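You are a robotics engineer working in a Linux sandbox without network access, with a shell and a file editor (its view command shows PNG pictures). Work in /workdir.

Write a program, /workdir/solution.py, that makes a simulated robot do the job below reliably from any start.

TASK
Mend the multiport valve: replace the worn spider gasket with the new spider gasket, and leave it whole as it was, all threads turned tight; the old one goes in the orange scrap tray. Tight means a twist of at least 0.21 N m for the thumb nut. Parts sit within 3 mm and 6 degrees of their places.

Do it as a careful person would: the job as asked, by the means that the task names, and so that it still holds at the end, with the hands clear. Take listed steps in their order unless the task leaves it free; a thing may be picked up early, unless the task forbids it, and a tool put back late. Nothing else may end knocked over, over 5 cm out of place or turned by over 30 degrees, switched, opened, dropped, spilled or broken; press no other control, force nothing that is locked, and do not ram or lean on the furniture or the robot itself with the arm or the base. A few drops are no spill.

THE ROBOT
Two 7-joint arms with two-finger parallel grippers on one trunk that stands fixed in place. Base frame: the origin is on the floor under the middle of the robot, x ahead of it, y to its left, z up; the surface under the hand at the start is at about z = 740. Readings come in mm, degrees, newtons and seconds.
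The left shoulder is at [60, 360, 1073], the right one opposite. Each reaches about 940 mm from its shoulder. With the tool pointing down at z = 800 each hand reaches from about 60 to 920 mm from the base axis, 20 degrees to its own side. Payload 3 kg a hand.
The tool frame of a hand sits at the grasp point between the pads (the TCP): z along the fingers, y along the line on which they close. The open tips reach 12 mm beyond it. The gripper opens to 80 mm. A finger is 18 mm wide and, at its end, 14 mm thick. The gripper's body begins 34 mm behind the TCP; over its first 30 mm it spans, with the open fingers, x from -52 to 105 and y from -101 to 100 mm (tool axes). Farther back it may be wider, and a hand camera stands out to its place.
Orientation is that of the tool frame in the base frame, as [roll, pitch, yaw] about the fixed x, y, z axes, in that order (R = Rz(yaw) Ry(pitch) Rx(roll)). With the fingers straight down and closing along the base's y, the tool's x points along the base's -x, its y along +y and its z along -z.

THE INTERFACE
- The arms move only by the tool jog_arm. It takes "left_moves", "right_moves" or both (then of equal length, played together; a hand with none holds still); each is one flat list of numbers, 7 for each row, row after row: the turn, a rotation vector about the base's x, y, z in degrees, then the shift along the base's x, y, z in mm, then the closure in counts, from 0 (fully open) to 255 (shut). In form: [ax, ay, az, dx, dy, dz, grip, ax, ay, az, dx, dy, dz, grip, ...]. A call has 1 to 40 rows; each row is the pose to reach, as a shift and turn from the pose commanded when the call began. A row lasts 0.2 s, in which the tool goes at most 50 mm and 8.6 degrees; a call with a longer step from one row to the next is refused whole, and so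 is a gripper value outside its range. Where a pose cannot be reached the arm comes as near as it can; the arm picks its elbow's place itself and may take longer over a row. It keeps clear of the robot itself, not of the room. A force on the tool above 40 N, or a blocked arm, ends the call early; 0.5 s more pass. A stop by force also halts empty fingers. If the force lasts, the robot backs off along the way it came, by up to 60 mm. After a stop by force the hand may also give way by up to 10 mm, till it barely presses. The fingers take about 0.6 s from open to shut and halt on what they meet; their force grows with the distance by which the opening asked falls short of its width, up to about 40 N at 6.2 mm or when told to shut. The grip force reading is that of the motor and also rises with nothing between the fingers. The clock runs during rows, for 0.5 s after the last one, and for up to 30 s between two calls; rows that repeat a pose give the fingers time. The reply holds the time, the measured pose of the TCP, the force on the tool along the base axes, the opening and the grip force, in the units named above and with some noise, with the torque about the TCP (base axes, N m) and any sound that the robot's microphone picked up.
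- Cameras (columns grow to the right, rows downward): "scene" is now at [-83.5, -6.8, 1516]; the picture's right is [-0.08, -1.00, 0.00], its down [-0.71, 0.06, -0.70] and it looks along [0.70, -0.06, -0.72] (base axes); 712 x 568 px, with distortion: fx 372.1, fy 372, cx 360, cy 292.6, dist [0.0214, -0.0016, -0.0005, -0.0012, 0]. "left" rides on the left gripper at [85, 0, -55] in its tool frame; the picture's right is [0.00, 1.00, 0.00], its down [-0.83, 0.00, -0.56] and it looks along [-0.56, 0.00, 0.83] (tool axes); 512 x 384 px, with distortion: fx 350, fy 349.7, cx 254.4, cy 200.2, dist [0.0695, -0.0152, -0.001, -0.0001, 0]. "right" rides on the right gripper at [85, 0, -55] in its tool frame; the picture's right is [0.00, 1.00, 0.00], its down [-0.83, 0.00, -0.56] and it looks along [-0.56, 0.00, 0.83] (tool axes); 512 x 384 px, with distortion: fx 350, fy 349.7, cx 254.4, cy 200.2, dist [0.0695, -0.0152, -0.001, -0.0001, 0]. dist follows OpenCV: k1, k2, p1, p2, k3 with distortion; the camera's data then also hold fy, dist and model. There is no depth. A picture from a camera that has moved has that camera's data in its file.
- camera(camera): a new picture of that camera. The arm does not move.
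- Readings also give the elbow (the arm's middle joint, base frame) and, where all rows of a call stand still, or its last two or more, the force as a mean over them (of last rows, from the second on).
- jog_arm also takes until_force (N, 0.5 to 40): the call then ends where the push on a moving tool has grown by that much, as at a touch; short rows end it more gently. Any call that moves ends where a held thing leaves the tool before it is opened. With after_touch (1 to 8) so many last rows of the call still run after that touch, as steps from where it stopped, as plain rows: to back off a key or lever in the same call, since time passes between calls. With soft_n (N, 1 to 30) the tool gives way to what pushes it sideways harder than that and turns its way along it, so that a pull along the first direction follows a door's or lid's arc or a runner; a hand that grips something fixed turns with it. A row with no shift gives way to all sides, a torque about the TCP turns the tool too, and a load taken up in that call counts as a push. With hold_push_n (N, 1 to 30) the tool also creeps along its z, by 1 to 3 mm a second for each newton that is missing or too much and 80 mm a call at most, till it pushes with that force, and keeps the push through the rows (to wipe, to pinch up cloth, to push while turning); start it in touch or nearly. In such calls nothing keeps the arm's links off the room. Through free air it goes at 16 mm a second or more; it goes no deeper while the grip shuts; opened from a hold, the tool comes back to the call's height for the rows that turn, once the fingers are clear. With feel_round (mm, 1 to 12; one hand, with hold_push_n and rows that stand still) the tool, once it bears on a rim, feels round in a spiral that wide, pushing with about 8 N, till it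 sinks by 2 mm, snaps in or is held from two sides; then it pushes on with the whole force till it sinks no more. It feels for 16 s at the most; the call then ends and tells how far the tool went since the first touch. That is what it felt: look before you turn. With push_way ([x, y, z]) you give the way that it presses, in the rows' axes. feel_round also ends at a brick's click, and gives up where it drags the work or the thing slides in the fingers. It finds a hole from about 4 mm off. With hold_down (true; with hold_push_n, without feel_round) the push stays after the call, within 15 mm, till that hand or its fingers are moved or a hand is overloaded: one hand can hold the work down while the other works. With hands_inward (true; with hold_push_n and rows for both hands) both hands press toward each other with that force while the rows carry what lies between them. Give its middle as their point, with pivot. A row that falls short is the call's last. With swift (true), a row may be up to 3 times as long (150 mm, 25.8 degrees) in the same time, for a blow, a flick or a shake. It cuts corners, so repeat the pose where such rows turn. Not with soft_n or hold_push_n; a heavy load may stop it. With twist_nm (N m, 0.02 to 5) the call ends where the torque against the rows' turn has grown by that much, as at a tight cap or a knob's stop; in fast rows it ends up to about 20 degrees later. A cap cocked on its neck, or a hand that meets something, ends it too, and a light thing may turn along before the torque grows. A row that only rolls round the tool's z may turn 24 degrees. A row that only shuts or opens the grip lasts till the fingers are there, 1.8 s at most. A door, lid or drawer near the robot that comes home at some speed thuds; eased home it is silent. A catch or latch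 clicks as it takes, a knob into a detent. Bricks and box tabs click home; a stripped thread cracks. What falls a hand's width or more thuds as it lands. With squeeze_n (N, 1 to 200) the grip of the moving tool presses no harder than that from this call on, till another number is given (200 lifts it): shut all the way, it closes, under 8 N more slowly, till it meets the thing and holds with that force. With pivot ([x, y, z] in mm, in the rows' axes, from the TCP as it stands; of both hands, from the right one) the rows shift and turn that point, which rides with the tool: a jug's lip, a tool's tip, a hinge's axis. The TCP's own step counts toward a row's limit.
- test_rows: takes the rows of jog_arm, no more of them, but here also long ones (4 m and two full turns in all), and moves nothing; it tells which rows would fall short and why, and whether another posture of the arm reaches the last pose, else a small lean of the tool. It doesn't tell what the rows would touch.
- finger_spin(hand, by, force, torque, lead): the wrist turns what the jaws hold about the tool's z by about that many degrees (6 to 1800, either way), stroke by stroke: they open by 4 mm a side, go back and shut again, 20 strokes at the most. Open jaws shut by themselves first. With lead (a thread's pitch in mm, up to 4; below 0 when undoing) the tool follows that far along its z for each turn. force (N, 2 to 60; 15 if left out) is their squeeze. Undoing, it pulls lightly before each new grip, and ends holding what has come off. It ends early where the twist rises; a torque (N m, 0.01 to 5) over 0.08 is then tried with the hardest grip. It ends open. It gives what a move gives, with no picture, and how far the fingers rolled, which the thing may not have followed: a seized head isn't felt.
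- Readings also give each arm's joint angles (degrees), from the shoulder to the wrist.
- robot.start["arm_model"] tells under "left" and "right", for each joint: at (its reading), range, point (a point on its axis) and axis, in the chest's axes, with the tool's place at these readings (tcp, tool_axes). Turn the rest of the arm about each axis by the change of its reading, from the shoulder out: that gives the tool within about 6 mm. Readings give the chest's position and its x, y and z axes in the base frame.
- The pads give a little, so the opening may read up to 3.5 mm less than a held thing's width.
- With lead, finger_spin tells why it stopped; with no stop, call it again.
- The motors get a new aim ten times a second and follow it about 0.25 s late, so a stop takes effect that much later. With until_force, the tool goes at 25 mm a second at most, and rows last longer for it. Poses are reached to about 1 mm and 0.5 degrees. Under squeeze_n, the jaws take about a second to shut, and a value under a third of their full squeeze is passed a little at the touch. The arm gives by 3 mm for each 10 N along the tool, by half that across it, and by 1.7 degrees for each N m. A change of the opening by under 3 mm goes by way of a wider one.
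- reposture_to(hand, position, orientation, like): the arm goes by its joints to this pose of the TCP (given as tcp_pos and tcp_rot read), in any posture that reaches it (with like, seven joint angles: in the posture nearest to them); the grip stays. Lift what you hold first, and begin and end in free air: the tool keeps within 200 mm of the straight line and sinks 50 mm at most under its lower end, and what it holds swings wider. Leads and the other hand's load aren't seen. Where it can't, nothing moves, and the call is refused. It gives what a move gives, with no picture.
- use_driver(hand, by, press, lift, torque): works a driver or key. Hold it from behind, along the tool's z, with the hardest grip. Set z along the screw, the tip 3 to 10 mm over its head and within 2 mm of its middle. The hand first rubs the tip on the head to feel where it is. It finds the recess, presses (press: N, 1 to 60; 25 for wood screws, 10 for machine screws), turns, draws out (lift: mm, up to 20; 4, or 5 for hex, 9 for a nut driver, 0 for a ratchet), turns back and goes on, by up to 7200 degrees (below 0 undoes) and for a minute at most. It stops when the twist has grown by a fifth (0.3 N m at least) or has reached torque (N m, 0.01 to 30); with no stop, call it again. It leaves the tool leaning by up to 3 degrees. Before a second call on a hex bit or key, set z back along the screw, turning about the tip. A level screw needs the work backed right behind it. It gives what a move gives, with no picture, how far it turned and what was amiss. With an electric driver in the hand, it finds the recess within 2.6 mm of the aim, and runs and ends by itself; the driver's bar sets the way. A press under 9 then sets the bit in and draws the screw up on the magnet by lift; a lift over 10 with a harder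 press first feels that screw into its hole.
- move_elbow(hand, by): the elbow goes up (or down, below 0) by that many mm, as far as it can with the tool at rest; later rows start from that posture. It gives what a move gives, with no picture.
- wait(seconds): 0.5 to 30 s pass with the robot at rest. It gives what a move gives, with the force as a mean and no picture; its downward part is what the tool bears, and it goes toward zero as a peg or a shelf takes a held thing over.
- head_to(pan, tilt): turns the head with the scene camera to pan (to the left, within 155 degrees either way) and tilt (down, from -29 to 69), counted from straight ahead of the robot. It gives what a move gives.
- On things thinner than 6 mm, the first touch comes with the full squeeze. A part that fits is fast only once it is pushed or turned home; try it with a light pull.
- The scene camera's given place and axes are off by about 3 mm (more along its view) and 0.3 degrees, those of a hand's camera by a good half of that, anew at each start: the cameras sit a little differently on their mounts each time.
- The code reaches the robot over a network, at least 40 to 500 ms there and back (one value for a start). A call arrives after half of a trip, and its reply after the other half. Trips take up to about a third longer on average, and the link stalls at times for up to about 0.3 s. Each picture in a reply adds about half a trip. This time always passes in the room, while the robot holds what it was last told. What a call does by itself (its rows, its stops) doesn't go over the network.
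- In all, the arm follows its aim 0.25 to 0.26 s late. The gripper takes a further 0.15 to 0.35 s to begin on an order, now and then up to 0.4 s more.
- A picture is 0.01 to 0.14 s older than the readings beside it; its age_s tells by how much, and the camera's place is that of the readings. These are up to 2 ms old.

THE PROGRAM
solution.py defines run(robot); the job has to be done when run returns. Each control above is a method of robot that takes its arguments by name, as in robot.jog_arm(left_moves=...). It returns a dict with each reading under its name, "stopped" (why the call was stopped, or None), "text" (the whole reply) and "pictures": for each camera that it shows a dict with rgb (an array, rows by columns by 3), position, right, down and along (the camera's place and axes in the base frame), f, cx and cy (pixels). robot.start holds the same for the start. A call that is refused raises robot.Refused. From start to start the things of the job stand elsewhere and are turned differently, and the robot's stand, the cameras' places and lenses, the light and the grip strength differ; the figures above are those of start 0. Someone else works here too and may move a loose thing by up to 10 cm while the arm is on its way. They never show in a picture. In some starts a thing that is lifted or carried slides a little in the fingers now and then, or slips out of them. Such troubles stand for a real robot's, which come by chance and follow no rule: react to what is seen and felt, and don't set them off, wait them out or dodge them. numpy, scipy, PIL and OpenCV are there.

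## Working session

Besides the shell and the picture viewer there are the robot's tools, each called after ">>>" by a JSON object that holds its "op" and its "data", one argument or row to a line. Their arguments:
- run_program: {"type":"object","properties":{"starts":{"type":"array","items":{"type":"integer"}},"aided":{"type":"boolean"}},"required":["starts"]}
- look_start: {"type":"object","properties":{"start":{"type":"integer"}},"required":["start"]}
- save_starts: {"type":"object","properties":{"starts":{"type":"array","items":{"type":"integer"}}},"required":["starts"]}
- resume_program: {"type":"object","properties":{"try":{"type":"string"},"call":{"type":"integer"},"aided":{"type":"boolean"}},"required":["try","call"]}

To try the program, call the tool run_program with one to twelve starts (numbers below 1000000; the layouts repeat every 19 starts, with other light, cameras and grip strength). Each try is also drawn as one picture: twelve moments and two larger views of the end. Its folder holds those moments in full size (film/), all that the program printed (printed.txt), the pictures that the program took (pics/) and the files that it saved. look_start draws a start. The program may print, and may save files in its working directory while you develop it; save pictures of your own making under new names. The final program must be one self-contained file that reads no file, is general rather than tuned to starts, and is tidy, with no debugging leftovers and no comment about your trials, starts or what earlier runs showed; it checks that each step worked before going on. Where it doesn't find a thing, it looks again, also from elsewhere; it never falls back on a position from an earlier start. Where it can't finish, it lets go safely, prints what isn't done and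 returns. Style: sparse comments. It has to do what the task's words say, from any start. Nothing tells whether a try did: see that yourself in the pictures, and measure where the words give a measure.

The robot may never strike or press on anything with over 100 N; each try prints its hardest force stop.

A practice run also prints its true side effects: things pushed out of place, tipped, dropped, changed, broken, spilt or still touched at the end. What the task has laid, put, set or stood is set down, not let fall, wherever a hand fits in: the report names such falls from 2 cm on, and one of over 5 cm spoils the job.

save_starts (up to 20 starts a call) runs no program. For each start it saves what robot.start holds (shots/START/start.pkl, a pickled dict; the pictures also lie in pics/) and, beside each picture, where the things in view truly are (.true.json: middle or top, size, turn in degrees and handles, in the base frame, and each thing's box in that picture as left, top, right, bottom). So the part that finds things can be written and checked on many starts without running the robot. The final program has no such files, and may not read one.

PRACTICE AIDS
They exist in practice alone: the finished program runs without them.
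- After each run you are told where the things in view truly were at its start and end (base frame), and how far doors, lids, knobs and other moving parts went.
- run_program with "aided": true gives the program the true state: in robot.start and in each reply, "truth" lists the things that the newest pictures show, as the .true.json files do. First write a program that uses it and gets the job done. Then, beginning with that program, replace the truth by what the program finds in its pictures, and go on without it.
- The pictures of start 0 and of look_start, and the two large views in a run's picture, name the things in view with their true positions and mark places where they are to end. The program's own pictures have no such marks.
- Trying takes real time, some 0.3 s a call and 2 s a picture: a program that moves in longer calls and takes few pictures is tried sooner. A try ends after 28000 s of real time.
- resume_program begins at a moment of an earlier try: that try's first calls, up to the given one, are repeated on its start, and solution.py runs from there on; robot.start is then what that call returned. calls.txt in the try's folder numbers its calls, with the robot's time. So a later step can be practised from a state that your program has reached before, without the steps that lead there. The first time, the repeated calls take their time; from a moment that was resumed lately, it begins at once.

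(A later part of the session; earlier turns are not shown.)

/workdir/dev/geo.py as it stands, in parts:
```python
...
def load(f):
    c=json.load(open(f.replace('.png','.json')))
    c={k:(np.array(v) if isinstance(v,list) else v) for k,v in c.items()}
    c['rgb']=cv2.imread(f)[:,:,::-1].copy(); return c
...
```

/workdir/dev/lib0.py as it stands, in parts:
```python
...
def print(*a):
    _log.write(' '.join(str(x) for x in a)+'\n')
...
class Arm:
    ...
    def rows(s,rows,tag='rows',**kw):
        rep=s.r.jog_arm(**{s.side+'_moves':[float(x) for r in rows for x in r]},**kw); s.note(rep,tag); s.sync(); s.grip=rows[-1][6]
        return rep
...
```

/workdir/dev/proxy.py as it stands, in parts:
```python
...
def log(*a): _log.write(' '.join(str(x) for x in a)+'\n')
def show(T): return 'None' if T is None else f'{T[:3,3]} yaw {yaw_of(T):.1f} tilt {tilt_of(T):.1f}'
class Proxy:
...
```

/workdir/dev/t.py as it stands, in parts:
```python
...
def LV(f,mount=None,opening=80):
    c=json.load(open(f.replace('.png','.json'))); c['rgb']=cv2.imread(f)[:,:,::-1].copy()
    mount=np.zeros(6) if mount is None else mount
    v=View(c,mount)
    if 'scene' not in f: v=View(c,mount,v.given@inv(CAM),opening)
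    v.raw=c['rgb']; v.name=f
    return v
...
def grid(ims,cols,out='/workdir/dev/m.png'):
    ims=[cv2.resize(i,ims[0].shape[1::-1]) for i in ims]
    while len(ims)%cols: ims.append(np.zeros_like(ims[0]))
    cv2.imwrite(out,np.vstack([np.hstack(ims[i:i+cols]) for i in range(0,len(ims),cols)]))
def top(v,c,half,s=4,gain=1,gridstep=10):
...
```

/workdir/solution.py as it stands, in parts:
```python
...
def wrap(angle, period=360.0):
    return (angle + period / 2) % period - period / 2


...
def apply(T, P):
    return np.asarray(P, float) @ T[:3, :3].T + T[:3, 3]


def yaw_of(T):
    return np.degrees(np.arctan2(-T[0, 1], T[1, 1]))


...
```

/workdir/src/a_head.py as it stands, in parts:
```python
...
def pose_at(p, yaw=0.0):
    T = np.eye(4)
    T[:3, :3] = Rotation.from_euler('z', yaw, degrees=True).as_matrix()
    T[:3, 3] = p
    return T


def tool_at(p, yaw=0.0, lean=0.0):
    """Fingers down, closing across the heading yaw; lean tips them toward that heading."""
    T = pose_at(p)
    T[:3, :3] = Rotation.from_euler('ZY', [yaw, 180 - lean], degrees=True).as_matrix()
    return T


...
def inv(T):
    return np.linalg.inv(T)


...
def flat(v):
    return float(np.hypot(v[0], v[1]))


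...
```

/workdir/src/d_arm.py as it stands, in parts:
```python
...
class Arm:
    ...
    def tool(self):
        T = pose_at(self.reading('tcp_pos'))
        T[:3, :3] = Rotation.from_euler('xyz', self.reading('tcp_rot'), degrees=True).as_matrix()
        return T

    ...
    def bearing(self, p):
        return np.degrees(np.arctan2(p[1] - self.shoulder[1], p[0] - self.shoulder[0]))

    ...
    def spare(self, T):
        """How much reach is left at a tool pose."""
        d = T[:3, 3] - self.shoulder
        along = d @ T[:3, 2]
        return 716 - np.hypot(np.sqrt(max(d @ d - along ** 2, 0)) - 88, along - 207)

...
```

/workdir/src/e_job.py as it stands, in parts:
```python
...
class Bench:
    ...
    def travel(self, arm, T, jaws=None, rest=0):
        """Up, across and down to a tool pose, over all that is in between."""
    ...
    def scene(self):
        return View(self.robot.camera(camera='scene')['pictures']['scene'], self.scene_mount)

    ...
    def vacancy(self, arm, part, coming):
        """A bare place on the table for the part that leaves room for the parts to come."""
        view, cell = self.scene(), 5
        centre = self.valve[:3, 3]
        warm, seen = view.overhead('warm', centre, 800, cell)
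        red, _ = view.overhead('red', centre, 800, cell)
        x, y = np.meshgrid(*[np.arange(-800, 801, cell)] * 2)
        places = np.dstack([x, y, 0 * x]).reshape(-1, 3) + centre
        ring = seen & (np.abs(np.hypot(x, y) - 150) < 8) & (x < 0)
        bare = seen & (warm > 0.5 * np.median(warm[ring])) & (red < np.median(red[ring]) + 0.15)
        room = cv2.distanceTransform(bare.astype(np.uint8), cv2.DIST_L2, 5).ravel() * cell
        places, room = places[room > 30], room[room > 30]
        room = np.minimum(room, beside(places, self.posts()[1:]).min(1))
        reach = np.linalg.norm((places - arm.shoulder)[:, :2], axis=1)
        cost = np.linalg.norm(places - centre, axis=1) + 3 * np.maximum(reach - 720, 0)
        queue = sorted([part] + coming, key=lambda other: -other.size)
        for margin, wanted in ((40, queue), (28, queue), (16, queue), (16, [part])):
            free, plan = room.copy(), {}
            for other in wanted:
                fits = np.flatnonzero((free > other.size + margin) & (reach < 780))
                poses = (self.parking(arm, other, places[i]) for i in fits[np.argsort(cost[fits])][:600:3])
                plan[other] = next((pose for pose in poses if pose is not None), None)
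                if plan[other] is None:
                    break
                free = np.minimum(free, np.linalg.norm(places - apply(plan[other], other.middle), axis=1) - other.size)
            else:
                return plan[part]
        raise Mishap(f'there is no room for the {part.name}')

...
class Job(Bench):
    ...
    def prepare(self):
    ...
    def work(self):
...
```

```bash
cd /workdir; cat > dev/mock.py <<'E'
# geometry-only dry run: real scene picture, ideal arms, no contacts
import sys,pickle,glob,json,time
import numpy as np
np.set_printoptions(precision=1,suppress=True,linewidth=200)
for f in sorted(glob.glob('/workdir/src/*.py')): exec(compile(open(f).read(),f,'exec'))
real_search,real_fit=search,fit
class Fake:
    class Refused(Exception): pass
    def __init__(s,n):
        s.start=pickle.load(open(f'/workdir/shots/{n}/start.pkl','rb')); s.r=dict(s.start); s.t=0; s.calls=0; s.pics=0; s.width=0; s.spun=0; s.minspare=99
        s.truth={o['name']:o for o in json.load(open(glob.glob(f'/workdir/shots/{n}/pics/*scene.true.json')[0]))['things']}
    def head_to(s,**k): pass
    def camera(s,camera):
        s.pics+=1; p=dict(s.start['pictures'][camera])
        if camera!='scene':
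            a=getattr(job,camera); C=a.tool@a.eye; p.update(position=C[:3,3],right=C[:3,0],down=C[:3,1],along=C[:3,2])
        return {'pictures':{camera:p}}
    def jog_arm(s,**k):
        side='left' if 'left_moves' in k else 'right'; a=getattr(job,side); rows=np.array(k[side+'_moves']).reshape(-1,7); assert len(rows)<=40
        T0=a.tool; last=T0; stopped=None; s.calls+=1; s.t+=.7+.2*len(rows)
        for r in rows:
            T=np.eye(4); T[:3,:3]=Rotation.from_rotvec(r[:3],degrees=True).as_matrix()@T0[:3,:3]; T[:3,3]=T0[:3,3]+r[3:6]
            v=Rotation.from_matrix((inv(last)@T)[:3,:3]).as_rotvec(degrees=True); m=3 if k.get('swift') else 1
            assert np.linalg.norm(T[:3,3]-last[:3,3])<=50*m and (np.linalg.norm(v)<=8.6*m or (flat(v)<.01 and abs(v[2])<=24)),(v,k.keys())
            if a.spare(T)<-3: s.minspare=min(s.minspare,a.spare(T))
            if 'twist_nm' in k:
                if s.spun>2100: stopped='twist'; T=last; break
                s.spun+=np.linalg.norm(v)
            last=T
        if k.get('until_force')==3.5: T[2,3]+=10; stopped='force'
        if k.get('until_force')==5 and a.load: T[2,3]+=3; stopped='force'; s.spun=0
        s.r=dict(s.r); s.r[side+'_tcp_pos']=T[:3,3]; s.r[side+'_tcp_rot']=Rotation.from_matrix(T[:3,:3]).as_euler('xyz',degrees=True)
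        w=80*(1-rows[-1,6]/255); s.r[side+'_grip_width']=w if w>1 else s.width
        j=list(s.r[side+'_joint angles']); j[6]=a.sign*(a.aim(T)[1]-a.bearing(T[:3,3])); s.r[side+'_joint angles']=j
        s.r['stopped']=stopped; s.r['text']=''
        return s.r
def search(view,model,guess,radius,turns,cell=1.5,count=1):
    if view.tool is None: return real_search(view,model,guess,radius,turns,cell,count)
    if model is VALVE: c=robot.truth['valve cover']['centre']; return [(pose_at([round(c[0]-16,-1),c[1],740]),1)]
    return [(guess,1)]
def fit(views,model,pose,*a,**k):
    return real_fit(views,model,pose,*a,**k) if views[0].tool is None else (pose,.9)
class J(Job):
    def spot(s,view,thing,guess): return guess
    def shut(s,arm,part): robot.width=part.width; Job.shut(s,arm,part)
    def choose_grip(s,arm,part,goal=None):
        Job.choose_grip(s,arm,part,goal); p,y,l=arm.aim(part.pose@part.grip)
        if abs(l)>4 or VERB: print('   grip',part.name,arm.side,p,round(y),round(l),round(arm.spare(part.pose@part.grip)))
    def swing(s,arm):
        r=Job.swing(s,arm)
        if abs(arm.lean)>4: print('   swing',np.array(r))
        return r
    def vacancy(s,*a):
        t=time.time(); r=Job.vacancy(s,*a); spots.append(f'{a[1].name[:6]}{(r[:2,3]-s.valve[:2,3]).round()}'); s.tv=max(getattr(s,'tv',0),time.time()-t); return r
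VERB=len(sys.argv)==2
import cv2
ims=[]
for n in map(int,sys.argv[1:]):
    robot=Fake(n); job=J(robot); spots=[]
    try: job.work()
    except Mishap as m: print('FAIL',m)
    print(n,job.valve[:2,3],job.main.side,'t',round(robot.t),'calls',robot.calls,'pics',robot.pics,'minspare',round(robot.minspare),'plan s',round(getattr(job,'tv',0),1),' '.join(spots),flush=True)
E
python3 dev/mock.py 0
```

```text
   grip handle right [ 679.2 -110.   892. ] 0 3 146
   grip thumb nut 1 right [ 772. -110.  867.] 0 0 49
   grip thumb nut 2 right [627.2 -34.6 867. ] -60 0 150
   grip thumb nut 3 right [ 627.2 -185.4  867. ] 60 0 210
   grip cover right [ 680. -110.  869.] 0 0 135
   grip rotor right [ 680. -110.  886.] 90 0 135
   grip worn gasket left [654.1 -91.2 812.5] -36 0 56
   grip new gasket right [ 633.4 -505.   772.5] 9 0 204
   grip rotor right [ 595. -320.  819.] 90 0 265
   grip cover right [ 630. -825.  781.] 0 0 63
   grip thumb nut 1 right [560.  35. 771.] 0 0 159
   grip thumb nut 1 right [ 772. -110.  874.] 0 0 49
   grip thumb nut 2 right [ 730. -295.  771.] -30 0 123
   grip thumb nut 2 right [627.2 -34.6 874. ] 30 0 150
   grip thumb nut 3 right [615.  75. 771.] -30 0 92
   grip thumb nut 3 right [ 627.2 -185.4  874. ] 30 0 210
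   grip handle right [ 646.  -680.   754.5] 0 0 126
0 [ 680. -110.] right t 751 calls 247 pics 45 minspare 99 plan s 1.0 handle[ -34. -570.] thumb [-120.  145.] thumb [  50. -185.] thumb [-65. 185.] cover[ -50. -715.] rotor[ -85. -210.]
```

```bash
cd /workdir; python3 - <<'E'
s=open('src/e_job.py').read()
s=s.replace('''        room = cv2.distanceTransform(bare.astype(np.uint8), cv2.DIST_L2, 5).ravel() * cell
''','''        _, patches, sizes, _ = cv2.connectedComponentsWithStats(bare.astype(np.uint8))
        board = np.argwhere(np.isin(patches, patches[ring & bare]))[:, ::-1].astype(np.int32)
        board = cv2.fillConvexPoly(np.zeros(bare.shape, np.uint8), cv2.convexHull(board), 1)
        bare = bare & cv2.erode(board, np.ones((13, 13)))
        room = cv2.distanceTransform(bare, cv2.DIST_L2, 5).ravel() * cell
''').replace('_, patches, sizes, _ = cv2.connectedComponentsWithStats(','_, patches = cv2.connectedComponents(').replace("board = np.argwhere","top = np.argwhere").replace("board = cv2.fillConvexPoly(np.zeros(bare.shape, np.uint8), cv2.convexHull(board), 1)","top = cv2.fillConvexPoly(np.zeros(bare.shape, np.uint8), cv2.convexHull(top), 1)").replace("cv2.erode(board,","cv2.erode(top,")
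open('src/e_job.py','w').write(s)
E
cat > dev/tail.py <<'E'
import traceback,functools,pickle
_run=run
def _tell(robot,part,pose=None):
    key={'thumb':'thumb nut','worn':'worn','new':'new spider','scrap':'orange'}.get(part.name.split()[0],part.name)
    pose=part.pose if pose is None else pose
    c=[o for o in robot.truth if key in o['name'] and 'centre' in o]
    if not c or pose is None: return ''
    off={'handle':(-36,0,12),'cover':(16,0,23.5),'rotor':(0,0,42),'thumb':(0,0,17),'scrap':(0,0,12.5)}.get(part.name.split()[0],(0,0,3.5))
    e=apply(pose,off); o=min(c,key=lambda o:np.linalg.norm(e-o['centre']))
    return f" | est-true {e-o['centre']} dyaw {wrap(yaw_of(pose)-o['yaw']-90,part.symmetry):.1f} true {o['centre']} yaw {o['yaw']+90} tilt {o['tilt']}"
def _wrap(cls,name,after=None):
    f=getattr(cls,name)
    @functools.wraps(f)
    def g(self,*a,**k):
        names=[x.name for x in a if isinstance(x,Thing)]
        if after is None: log('==',name,*names)
        try: r=f(self,*a,**k)
        except Mishap as m:
            if not getattr(m,'logged',0): log('!! MISHAP in',name,m); m.logged=1
            raise
        if after: after(self,r,*a)
        return r
    setattr(cls,name,g)
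for n in ('pick','park','scrap','seat','unscrew','screw','recover'): _wrap(Job,n)
_wrap(Job,'calibrate',lambda s,r,arm,*a: log('-- calibrate',arm.side,show(r),'mount',json.dumps(list(arm.mount))))
_wrap(Job,'locate',lambda s,r,arm,t,*a: log('-- locate',t.name,show(t.pose),_tell(s.robot,t)))
_wrap(Job,'reach_for',lambda s,r,arm,t,*a: log('-- reach_for',t.name,show(t.pose),_tell(s.robot,t)))
_wrap(Job,'vacancy',lambda s,r,arm,t,*a: log('-- vacancy',t.name,show(r)))
def _regard(s,r,arm):
    t=arm.load; nom=t.nominal; D=inv(t.grip)@nom
    log('-- regard',t.name,'slide',D[:3,3],Rotation.from_matrix(D[:3,:3]).as_rotvec(degrees=True),'q',np.round(_q[-7:],2),_tell(s.robot,t,arm.tool@inv(t.grip)))
_wrap(Job,'regard',_regard)
_wrap(Job,'choose_grip',lambda s,r,arm,t,*a: setattr(t,'nominal',t.grip))
_wrap(Job,'sink',lambda s,r,arm,t,T: log('-- sink',t.name,r,'off',arm.tool[:3,3]-T[:3,3]))
_wrap(Job,'spot',lambda s,r,v,t,g: log('-- spot',t.name,show(r),'q',np.round(_q[-4:],2)))
import json
_fit=fit; _q=[]
def fit(*a,**k):
    r=_fit(*a,**k); _q.append(r[1]); return r
_print=print
def print(*a): _print(*a); log('PRINT',*a)
def run(robot):
    try: _run(Proxy(robot))
    except Exception:
        log(traceback.format_exc()); raise
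E
cat > dev/build.sh <<'E'
#!/bin/bash
cd /workdir
if [ "$1" = final ]; then cat src/*.py > solution.py; else cat src/*.py dev/proxy.py dev/tail.py $1 > solution.py; fi
python3 -m py_compile solution.py && wc -l solution.py
E
chmod +x dev/build.sh; dev/build.sh; (python3 dev/mock.py 1 2 3 4 5 6 7 8 9 > /tmp/m1.txt 2>&1 &  python3 dev/mock.py 10 11 12 13 14 15 16 17 18 > /tmp/m2.txt 2>&1; wait); cat /tmp/m1.txt /tmp/m2.txt
```

```text
1122 solution.py
1 [680. -60.] right t 750 calls 246 pics 45 minspare 99 plan s 0.8 handle[ 131. -210.] thumb [-100.  145.] thumb [-110.  205.] thumb [  90. -265.] cover[   0. -605.] rotor[ -20. -795.]
2 [ 730. -110.] right t 739 calls 246 pics 45 minspare 99 plan s 0.9 handle[ -34. -470.] thumb [-100. -160.] thumb [-100.  160.] thumb [-105. -260.] cover[ -30. -615.] rotor[  15. -240.]
3 [ 680. -110.] right t 737 calls 246 pics 45 minspare 99 plan s 0.9 handle[ 131. -220.] thumb [-100.  145.] thumb [-55. 195.] thumb [-115.  200.] cover[   5. -600.] rotor[ -60. -205.]
   grip thumb nut 1 right [ 872. -110.  867.] 150 -30 15
   swing [152.1 230.1]
Trouble: there is no room for the rotor.
FAIL there is no room for the rotor
4 [ 780. -110.] right t 348 calls 110 pics 20 minspare 99 plan s 0.6 handle[ -34. -430.] thumb [-100. -145.] thumb [-115.  135.] thumb [ -90. -205.] cover[ -40. -560.]
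   grip thumb nut 1 left [872.  40. 867.] -210 -30 18
   swing [-234.5 -156.5]
Trouble: there is no room for the cover.
FAIL there is no room for the cover
5 [780.  40.] left t 336 calls 105 pics 20 minspare -88 plan s 1.0 handle[-29. 585.] thumb [-20. 175.] thumb [-100.  145.] thumb [-85. 200.]
6 [680.  40.] left t 737 calls 251 pics 48 minspare 99 plan s 0.7 handle[136. 205.] thumb [-100.  145.] thumb [-20. 175.] thumb [-100. -145.] cover[ -5. 620.] rotor[ -75. -235.]
   grip thumb nut 1 left [822.  40. 867.] -150 -30 31
   swing [-235.8 -157.8]
   grip thumb nut 1 left [630. 185. 771.] -180 -30 265
   grip thumb nut 1 left [822.  40. 874.] -150 -30 31
   swing [-235.8 -157.8]
7 [730.  40.] left t 867 calls 312 pics 48 minspare 99 plan s 0.6 handle[  6. 595.] thumb [-100.  145.] thumb [-20. 175.] thumb [-115. -135.] cover[-25. 725.] rotor[ 65. 215.]
8 [680. -10.] right t 754 calls 247 pics 45 minspare 99 plan s 1.1 handle[  56. -670.] thumb [ -80. -185.] thumb [-85. 185.] thumb [ -85. -370.] cover[ 135. -525.] rotor[ -35. -480.]
9 [ 730. -110.] right t 744 calls 246 pics 45 minspare 99 plan s 0.5 handle[ -24. -670.] thumb [-100.  145.] thumb [-110.  205.] thumb [-100. -300.] cover[ -30. -485.] rotor[ -75. -200.]
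10 [ 680. -110.] right t 750 calls 246 pics 45 minspare 99 plan s 0.6 handle[ -34. -570.] thumb [-115. -135.] thumb [  95. -170.] thumb [ 115. -225.] cover[ -25. -250.] rotor[ -40. -675.]
11 [680. -60.] right t 737 calls 246 pics 45 minspare 99 plan s 0.8 handle[  21. -235.] thumb [-100. -145.] thumb [  55. -170.] thumb [ -20. -175.] cover[ -35. -565.] rotor[-75. 200.]
   grip thumb nut 1 right [872. -60. 867.] 210 -30 25
   swing [155.3 233.3]
Trouble: there is no room for the rotor.
FAIL there is no room for the rotor
12 [780. -60.] right t 347 calls 110 pics 19 minspare 99 plan s 1.1 handle[ -34. -440.] thumb [-100. -145.] thumb [-115. -200.] thumb [-120.  130.] cover[ -40. -570.]
   grip thumb nut 1 right [ 872. -110.  867.] 150 -30 15
   swing [152.1 230.1]
Trouble: there is no room for the cover.
FAIL there is no room for the cover
13 [ 780. -110.] right t 322 calls 101 pics 18 minspare 99 plan s 0.8 handle[ -29. -505.] thumb [-100. -145.] thumb [ -20. -175.] thumb [-115.  135.]
14 [ 680. -160.] right t 740 calls 246 pics 45 minspare 99 plan s 0.9 handle[  31. -235.] thumb [ -20. -175.] thumb [-100. -145.] thumb [  50. -180.] cover[ -35. -560.] rotor[-60. 205.]
15 [ 730. -110.] right t 740 calls 246 pics 45 minspare 99 plan s 0.6 handle[ -24. -480.] thumb [-100. -145.] thumb [ -20. -175.] thumb [ -85. -200.] cover[ -35. -610.] rotor[-80. 200.]
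16 [ 730. -110.] right t 737 calls 246 pics 45 minspare 99 plan s 0.5 handle[ -34. -235.] thumb [ -20. -175.] thumb [-100. -145.] thumb [  45. -180.] cover[ -40. -585.] rotor[-80. 200.]
Trouble: there is no room for the cover.
FAIL there is no room for the cover
17 [680.  40.] left t 290 calls 85 pics 21 minspare 99 plan s 1.0 handle[-24. 585.] thumb [-100.  145.] thumb [-20. 175.] thumb [-100. -145.]
18 [680. -60.] right t 761 calls 246 pics 45 minspare 99 plan s 0.7 handle[ -34. -655.] thumb [-90. 180.] thumb [ 100. -190.] thumb [ 150. -275.] cover[  90. -540.] rotor[ -40. -775.]
```

```bash
cd /workdir; cat > dev/x1.py <<'E'
def _work(self):
    self.prepare()
    log('-- tray',show(self.tray.pose),_tell(self.robot,self.tray))
    self.travel(self.main,tool_at(apply(self.valve,(0,0,185))),rest=1); self.scene()
    pickle.dump(dict(valve=self.valve,fixtures=self.fixtures,scene_mount=self.scene_mount,tray=self.tray.pose,new=self.new.pose,main=self.main.side),open('state.pkl','wb'))
Job.work=_work
E
dev/build.sh dev/x1.py
```

```text
1128 solution.py
```

>>> {"op": "run_program", "data": {
  "starts": [0,4,5,12,13,17,7,2],
  "aided": true
}}

```text
start 0: the program ran to its end; ended at 55 s after 20 calls; force stops 0; side effects: none; picture: runs/016_start0/film.png
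truly, at the start (base frame, mm): new spider gasket middle [660.0, -496.0, 763.0], turned -120.0 degrees; valve cover middle [696.0, -110.0, 851.0], turned -90.0 degrees; valve handle middle [644.0, -110.0, 887.0], turned -90.0 degrees; thumb nut middle [772.0, -110.0, 853.0], turned -90.0 degrees; thumb nut middle [627.0, -35.0, 853.0], turned -90.0 degrees; thumb nut middle [627.0, -185.0, 853.0], turned -90.0 degrees; scrap top [700.0, 290.0, 744.0], turned -90.0 degrees; orange scrap tray middle [700.0, 290.0, 752.0], turned -90.0 degrees; gasket board middle [660.0, -496.0, 750.0], turned -120.0 degrees
truly, at the end (base frame, mm): new spider gasket middle [660.0, -496.0, 763.0], turned -120.0 degrees; valve cover middle [696.0, -110.0, 851.0], turned -90.0 degrees; valve handle middle [644.0, -110.0, 887.0], turned -90.0 degrees; thumb nut middle [772.0, -110.0, 853.0], turned -90.0 degrees; thumb nut middle [627.0, -35.0, 853.0], turned -90.0 degrees; thumb nut middle [627.0, -185.0, 853.0], turned -90.0 degrees; scrap top [700.0, 290.0, 744.0], turned -90.0 degrees; leaflet middle [966.0, -153.0, 873.0], turned -92.0 degrees; gasket board middle [660.0, -496.0, 750.0], turned -120.0 degrees; orange scrap tray middle [700.0, 290.0, 752.0], turned -90.0 degrees

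start 4: the program ran to its end; ended at 54 s after 20 calls; force stops 0; side effects: none; picture: runs/016_start4/film.png
truly, at the start (base frame, mm): new spider gasket middle [814.0, -385.0, 763.0], turned -103.0 degrees; valve cover middle [796.0, -110.0, 851.0], turned -90.0 degrees; valve handle middle [744.0, -110.0, 887.0], turned -90.0 degrees; thumb nut middle [872.0, -110.0, 853.0], turned -90.0 degrees; thumb nut middle [727.0, -35.0, 853.0], turned -90.0 degrees; thumb nut middle [727.0, -185.0, 853.0], turned -90.0 degrees; scrap top [800.0, 290.0, 744.0], turned -90.0 degrees
truly, at the end (base frame, mm): new spider gasket middle [814.0, -385.0, 763.0], turned -103.0 degrees; valve cover middle [796.0, -110.0, 851.0], turned -90.0 degrees; valve handle middle [744.0, -110.0, 887.0], turned -90.0 degrees; thumb nut middle [872.0, -110.0, 853.0], turned -90.0 degrees; thumb nut middle [727.0, -35.0, 853.0], turned -90.0 degrees; thumb nut middle [727.0, -185.0, 853.0], turned -90.0 degrees; scrap top [800.0, 290.0, 744.0], turned -90.0 degrees; leaflet middle [1051.0, -87.0, 873.0], turned -84.0 degrees; gasket board middle [814.0, -385.0, 750.0], turned -103.0 degrees; orange scrap tray middle [800.0, 290.0, 752.0], turned -90.0 degrees

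start 5: the program ran to its end; ended at 66 s after 26 calls; force stops 0; side effects: none; picture: runs/016_start5/film.png
truly, at the start (base frame, mm): new spider gasket middle [797.0, -276.0, 763.0], turned -82.0 degrees; valve cover middle [797.0, 40.0, 851.0], turned -90.0 degrees; valve handle middle [744.0, 40.0, 887.0], turned -90.0 degrees; thumb nut middle [872.0, 40.0, 853.0], turned -90.0 degrees; thumb nut middle [727.0, 115.0, 853.0], turned -90.0 degrees; thumb nut middle [727.0, -36.0, 853.0], turned -90.0 degrees; scrap top [800.0, 440.0, 744.0], turned -90.0 degrees; gasket board middle [796.0, -276.0, 750.0], turned -82.0 degrees
truly, at the end (base frame, mm): new spider gasket middle [797.0, -276.0, 763.0], turned -82.0 degrees; valve cover middle [797.0, 40.0, 851.0], turned -90.0 degrees; valve handle middle [744.0, 40.0, 887.0], turned -90.0 degrees; thumb nut middle [872.0, 40.0, 853.0], turned -90.0 degrees; thumb nut middle [727.0, 115.0, 853.0], turned -90.0 degrees; thumb nut middle [727.0, -36.0, 853.0], turned -90.0 degrees; leaflet middle [1079.0, 110.0, 873.0], turned -97.0 degrees; gasket board middle [796.0, -276.0, 750.0], turned -82.0 degrees; orange scrap tray middle [800.0, 440.0, 752.0], turned -90.0 degrees

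start 12: the program ran to its end; ended at 50 s after 18 calls; force stops 0; side effects: none; picture: runs/016_start12/film.png
truly, at the start (base frame, mm): new spider gasket middle [783.0, -326.0, 763.0], turned -80.0 degrees; valve cover middle [796.0, -60.0, 851.0], turned -90.0 degrees; valve handle middle [744.0, -60.0, 887.0], turned -90.0 degrees; thumb nut middle [872.0, -60.0, 853.0], turned -90.0 degrees; thumb nut middle [727.0, 15.0, 853.0], turned -90.0 degrees; thumb nut middle [727.0, -135.0, 853.0], turned -90.0 degrees; scrap top [800.0, 340.0, 744.0], turned -90.0 degrees
truly, at the end (base frame, mm): new spider gasket middle [783.0, -326.0, 763.0], turned -80.0 degrees; valve cover middle [796.0, -60.0, 851.0], turned -90.0 degrees; valve handle middle [744.0, -60.0, 887.0], turned -90.0 degrees; thumb nut middle [872.0, -60.0, 853.0], turned -90.0 degrees; thumb nut middle [727.0, 15.0, 853.0], turned -90.0 degrees; thumb nut middle [727.0, -135.0, 853.0], turned -90.0 degrees; scrap top [800.0, 340.0, 744.0], turned -90.0 degrees; leaflet middle [1040.0, -90.0, 873.0], turned -99.0 degrees; gasket board middle [782.0, -326.0, 750.0], turned -80.0 degrees; orange scrap tray middle [800.0, 340.0, 752.0], turned -90.0 degrees

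start 13: the program ran to its end; ended at 57 s after 20 calls; force stops 0; side effects: none; picture: runs/016_start13/film.png
truly, at the start (base frame, mm): new spider gasket middle [837.0, -473.0, 763.0], turned -122.0 degrees; valve cover middle [796.0, -110.0, 851.0], turned -90.0 degrees; valve handle middle [744.0, -110.0, 887.0], turned -90.0 degrees; thumb nut middle [872.0, -110.0, 853.0], turned -90.0 degrees; thumb nut middle [727.0, -35.0, 853.0], turned -90.0 degrees; thumb nut middle [727.0, -185.0, 853.0], turned -90.0 degrees; scrap top [800.0, 290.0, 744.0], turned -90.0 degrees; orange scrap tray middle [800.0, 290.0, 752.0], turned -90.0 degrees
truly, at the end (base frame, mm): valve cover middle [796.0, -110.0, 851.0], turned -90.0 degrees; valve handle middle [744.0, -110.0, 887.0], turned -90.0 degrees; thumb nut middle [872.0, -110.0, 853.0], turned -90.0 degrees; thumb nut middle [727.0, -35.0, 853.0], turned -90.0 degrees; thumb nut middle [727.0, -185.0, 853.0], turned -90.0 degrees; scrap top [800.0, 290.0, 744.0], turned -90.0 degrees; leaflet middle [1032.0, 9.0, 873.0], turned -82.0 degrees; gasket board middle [837.0, -472.0, 750.0], turned -122.0 degrees; orange scrap tray middle [800.0, 290.0, 752.0], turned -90.0 degrees

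start 17: the program ran to its end; ended at 70 s after 28 calls; force stops 0; side effects: none; picture: runs/016_start17/film.png
truly, at the start (base frame, mm): new spider gasket middle [753.0, -397.0, 763.0], turned -123.0 degrees; valve cover middle [697.0, 40.0, 851.0], turned -90.0 degrees; valve handle middle [644.0, 40.0, 887.0], turned -90.0 degrees; thumb nut middle [772.0, 40.0, 853.0], turned -90.0 degrees; thumb nut middle [627.0, 115.0, 853.0], turned -90.0 degrees; thumb nut middle [627.0, -36.0, 853.0], turned -90.0 degrees; scrap top [700.0, 440.0, 744.0], turned -90.0 degrees; gasket board middle [753.0, -396.0, 750.0], turned -123.0 degrees; orange scrap tray middle [700.0, 440.0, 752.0], turned -90.0 degrees; leaflet middle [918.0, -44.0, 873.0], turned -87.0 degrees
truly, at the end (base frame, mm): new spider gasket middle [753.0, -397.0, 763.0], turned -123.0 degrees; valve cover middle [697.0, 40.0, 851.0], turned -90.0 degrees; valve handle middle [644.0, 40.0, 887.0], turned -90.0 degrees; thumb nut middle [772.0, 40.0, 853.0], turned -90.0 degrees; thumb nut middle [627.0, 115.0, 853.0], turned -90.0 degrees; thumb nut middle [627.0, -36.0, 853.0], turned -90.0 degrees; leaflet middle [918.0, -44.0, 873.0], turned -87.0 degrees; orange scrap tray middle [700.0, 440.0, 752.0], turned -90.0 degrees

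start 7: the program ran to its end; ended at 79 s after 28 calls; force stops 0; side effects: none; picture: runs/016_start7/film.png
truly, at the start (base frame, mm): new spider gasket middle [688.0, -323.0, 763.0], turned -115.0 degrees; valve cover middle [747.0, 40.0, 851.0], turned -90.0 degrees; valve handle middle [694.0, 40.0, 887.0], turned -90.0 degrees; thumb nut middle [822.0, 40.0, 853.0], turned -90.0 degrees; thumb nut middle [677.0, 115.0, 853.0], turned -90.0 degrees; thumb nut middle [677.0, -36.0, 853.0], turned -90.0 degrees; scrap top [750.0, 440.0, 744.0], turned -90.0 degrees; gasket board middle [688.0, -322.0, 750.0], turned -115.0 degrees
truly, at the end (base frame, mm): new spider gasket middle [688.0, -323.0, 763.0], turned -115.0 degrees; valve cover middle [747.0, 40.0, 851.0], turned -90.0 degrees; valve handle middle [694.0, 40.0, 887.0], turned -90.0 degrees; thumb nut middle [822.0, 40.0, 853.0], turned -90.0 degrees; thumb nut middle [677.0, 115.0, 853.0], turned -90.0 degrees; thumb nut middle [677.0, -36.0, 853.0], turned -90.0 degrees; scrap top [750.0, 440.0, 744.0], turned -90.0 degrees; leaflet middle [991.0, -67.0, 873.0], turned -101.0 degrees; gasket board middle [688.0, -322.0, 750.0], turned -115.0 degrees; orange scrap tray middle [750.0, 440.0, 752.0], turned -90.0 degrees

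start 2: the program ran to its end; ended at 59 s after 20 calls; force stops 0; side effects: none; picture: runs/016_start2/film.png
truly, at the start (base frame, mm): new spider gasket middle [840.0, -533.0, 763.0], turned -65.0 degrees; valve cover middle [746.0, -110.0, 851.0], turned -90.0 degrees; valve handle middle [694.0, -110.0, 887.0], turned -90.0 degrees; thumb nut middle [822.0, -110.0, 853.0], turned -90.0 degrees; thumb nut middle [677.0, -35.0, 853.0], turned -90.0 degrees; thumb nut middle [677.0, -186.0, 853.0], turned -90.0 degrees; scrap top [750.0, 290.0, 744.0], turned -90.0 degrees
truly, at the end (base frame, mm): new spider gasket middle [840.0, -533.0, 763.0], turned -65.0 degrees; valve cover middle [746.0, -110.0, 851.0], turned -90.0 degrees; valve handle middle [694.0, -110.0, 887.0], turned -90.0 degrees; thumb nut middle [822.0, -110.0, 853.0], turned -90.0 degrees; thumb nut middle [677.0, -35.0, 853.0], turned -90.0 degrees; thumb nut middle [677.0, -186.0, 853.0], turned -90.0 degrees; scrap top [750.0, 290.0, 744.0], turned -90.0 degrees; leaflet middle [1031.0, -155.0, 873.0], turned -82.0 degrees; orange scrap tray middle [750.0, 290.0, 752.0], turned -90.0 degrees
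```

```bash
cd /workdir; for s in 0 4 5 12 13 17 7 2; do echo "## $s"; grep -E '^(--|!!|PRINT| +>>)' runs/016_start$s/log.txt | cut -c1-200; done; ls runs/016_start0; python3 - <<'E'
exec(open('/workdir/dev/t.py').read())
import pickle
ims=[]
for s in (0,4,5,12,13,17,7,2):
    st=pickle.load(open(f'runs/016_start{s}/state.pkl','rb'))
    fs=sorted(glob.glob(f'runs/016_start{s}/pics/*scene.png'))[1:]
    v=LV(fs[-1],st['scene_mount']); V=st['valve'][:3,3]
    im=top(v,V,900,.55,gridstep=100)[330:640]
    ims.append(im)
grid(ims,2)
E
```

```text
## 0
-- calibrate right [ 680.41 -110.36  738.33] yaw -0.1 tilt 0.0 mount [2.5288382120350668, 0.08937634371289249, -0.33412504979049523, -0.1495177169732129, 0.040607952307059936, 0.025571507404786822]
-- spot new gasket [ 659.74 -496.33  758.9 ] yaw 41.6 tilt 0.1 q [0.98 0.21 0.22 0.23]
-- locate new gasket [ 659.74 -496.33  758.9 ] yaw 41.6 tilt 0.1  | est-true [-0.25 -0.32 -0.6 ] dyaw -0.4 true [660.0, -496.0, 763.0] yaw -30.0 tilt 0
-- tray [695.   287.5  738.33] yaw -0.0 tilt 0.0 
## 4
-- calibrate right [ 781.03 -109.87  740.21] yaw 0.1 tilt 0.0 mount [0.9128425227409498, 0.8851982814924959, 0.6194254399882596, 0.05185177457562245, 0.23557098804468812, -0.2428225887592142]
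-- spot new gasket [ 814.18 -384.54  760.68] yaw 59.5 tilt 0.1 q [0.97 0.22 0.19 0.19]
-- locate new gasket [ 814.18 -384.54  760.68] yaw 59.5 tilt 0.1  | est-true [0.18 0.47 1.18] dyaw 0.5 true [814.0, -385.0, 763.0] yaw -13.0 tilt 0
-- tray [797.5  290.   740.21] yaw -0.0 tilt 0.0 
## 5
-- calibrate left [780.08  39.55 738.22] yaw -0.1 tilt 0.0 mount [0.3809257142572908, -1.0496059845148296, -0.7784692871339851, -0.06537585410882502, -0.02402928118605641, -0.03314310747411267]
-- calibrate right [780.08  39.55 738.22] yaw -0.1 tilt 0.0 mount [-0.25302339822584463, -1.7369290219818918, -3.632704189945734, 0.025508326180915884, 0.11899949958442146, 0.022850049815886616]
-- spot new gasket [ 796.   -276.26  758.38] yaw 7.8 tilt 0.2 q [0.99 0.21 0.19 0.18]
-- locate new gasket [ 796.   -276.26  758.38] yaw 7.8 tilt 0.2  | est-true [-1.01 -0.26 -1.12] dyaw -0.2 true [797.0, -276.0, 763.0] yaw 8.0 tilt 0
-- tray [800.   437.5  738.22] yaw -0.0 tilt 0.0 
## 12
-- calibrate right [780.18 -59.08 740.48] yaw -0.1 tilt 0.0 mount [0.5649178233518908, 0.018277123830964852, 0.09372312974175967, -0.3064361286114424, 0.18411513111588446, 0.07631601054275061]
-- spot new gasket [ 782.14 -325.11  760.77] yaw 10.2 tilt 0.2 q [0.99 0.21 0.23 0.2 ]
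-- locate new gasket [ 782.14 -325.11  760.77] yaw 10.2 tilt 0.2  | est-true [-0.86  0.88  1.27] dyaw 0.2 true [783.0, -326.0, 763.0] yaw 10.0 tilt 0
-- tray [795.   337.5  740.48] yaw -0.0 tilt 0.0 
## 13
-- calibrate right [ 780.6  -109.96  738.56] yaw -0.2 tilt 0.0 mount [0.10411591871464033, -1.26674498153808, -0.5046958595094931, 0.08268712171217733, 0.2251240052448018, 0.0077129257904340245]
-- spot new gasket [ 837.17 -472.37  758.96] yaw 39.7 tilt 0.1 q [0.98 0.21 0.2  0.21]
-- locate new gasket [ 837.17 -472.37  758.96] yaw 39.7 tilt 0.1  | est-true [ 0.18  0.63 -0.54] dyaw -0.3 true [837.0, -473.0, 763.0] yaw -32.0 tilt 0
-- tray [795.   287.5  738.56] yaw -0.0 tilt 0.0 
## 17
-- calibrate left [680.14  40.   738.78] yaw -0.1 tilt 0.0 mount [1.263022365492817, 0.605803502524401, 0.3315634059321775, -0.05172596610888887, -0.34115614733275906, 0.04022385223082273]
-- calibrate right [680.13  40.   738.78] yaw -0.1 tilt 0.0 mount [-0.09616840422322168, -1.3935883011571977, 2.982022921968857, -0.17230833832332904, -0.3159222111533528, 0.21991712496454208]
-- spot new gasket [ 752.13 -396.21  759.38] yaw 39.3 tilt 0.1 q [0.98 0.21 0.19 0.21]
-- locate new gasket [ 752.13 -396.21  759.38] yaw 39.3 tilt 0.1  | est-true [-0.87  0.79 -0.12] dyaw 0.3 true [753.0, -397.0, 763.0] yaw -33.0 tilt 0
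-- tray [697.5  432.5  738.78] yaw -0.0 tilt 0.0 
## 7
-- calibrate left [729.8   39.3  738.13] yaw -0.0 tilt 0.0 mount [-0.952825792125099, -0.0195773766356131, 0.07235994312429996, 0.006967041930764953, 0.11252692526060636, -0.19121044341539317]
-- calibrate right [729.8   39.3  738.13] yaw -0.0 tilt 0.0 mount [0.7300728781996995, -0.7575195233639194, -1.6057025623225951, 0.07595305356023897, 0.12209300752112463, 0.019256464469733465]
-- spot new gasket [ 687.65 -322.51  758.72] yaw 47.2 tilt 0.3 q [0.97 0.18 0.19 0.21]
-- locate new gasket [ 687.65 -322.51  758.72] yaw 47.2 tilt 0.3  | est-true [-0.35  0.47 -0.78] dyaw 0.2 true [688.0, -323.0, 763.0] yaw -25.0 tilt 0
-- tray [750.   442.5  738.13] yaw -0.0 tilt 0.0 
## 2
-- calibrate right [ 729.13 -110.19  737.14] yaw -0.1 tilt 0.0 mount [0.3678231737785448, -0.43637232543004656, -0.49012804131141474, -0.2701563901469607, 0.010739228385585747, 0.16111765800490757]
-- spot new gasket [ 838.42 -533.03  757.41] yaw 25.3 tilt 0.3 q [0.99 0.22 0.22 0.2 ]
-- locate new gasket [ 838.42 -533.03  757.41] yaw 25.3 tilt 0.3  | est-true [-1.59 -0.04 -2.09] dyaw 0.3 true [840.0, -533.0, 763.0] yaw 25.0 tilt 0
-- tray [747.5  285.   737.14] yaw -0.0 tilt 0.0 
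calls.txt
film
film.png
log.txt
pics
printed.txt
solution.py
state.pkl
truth.txt
```

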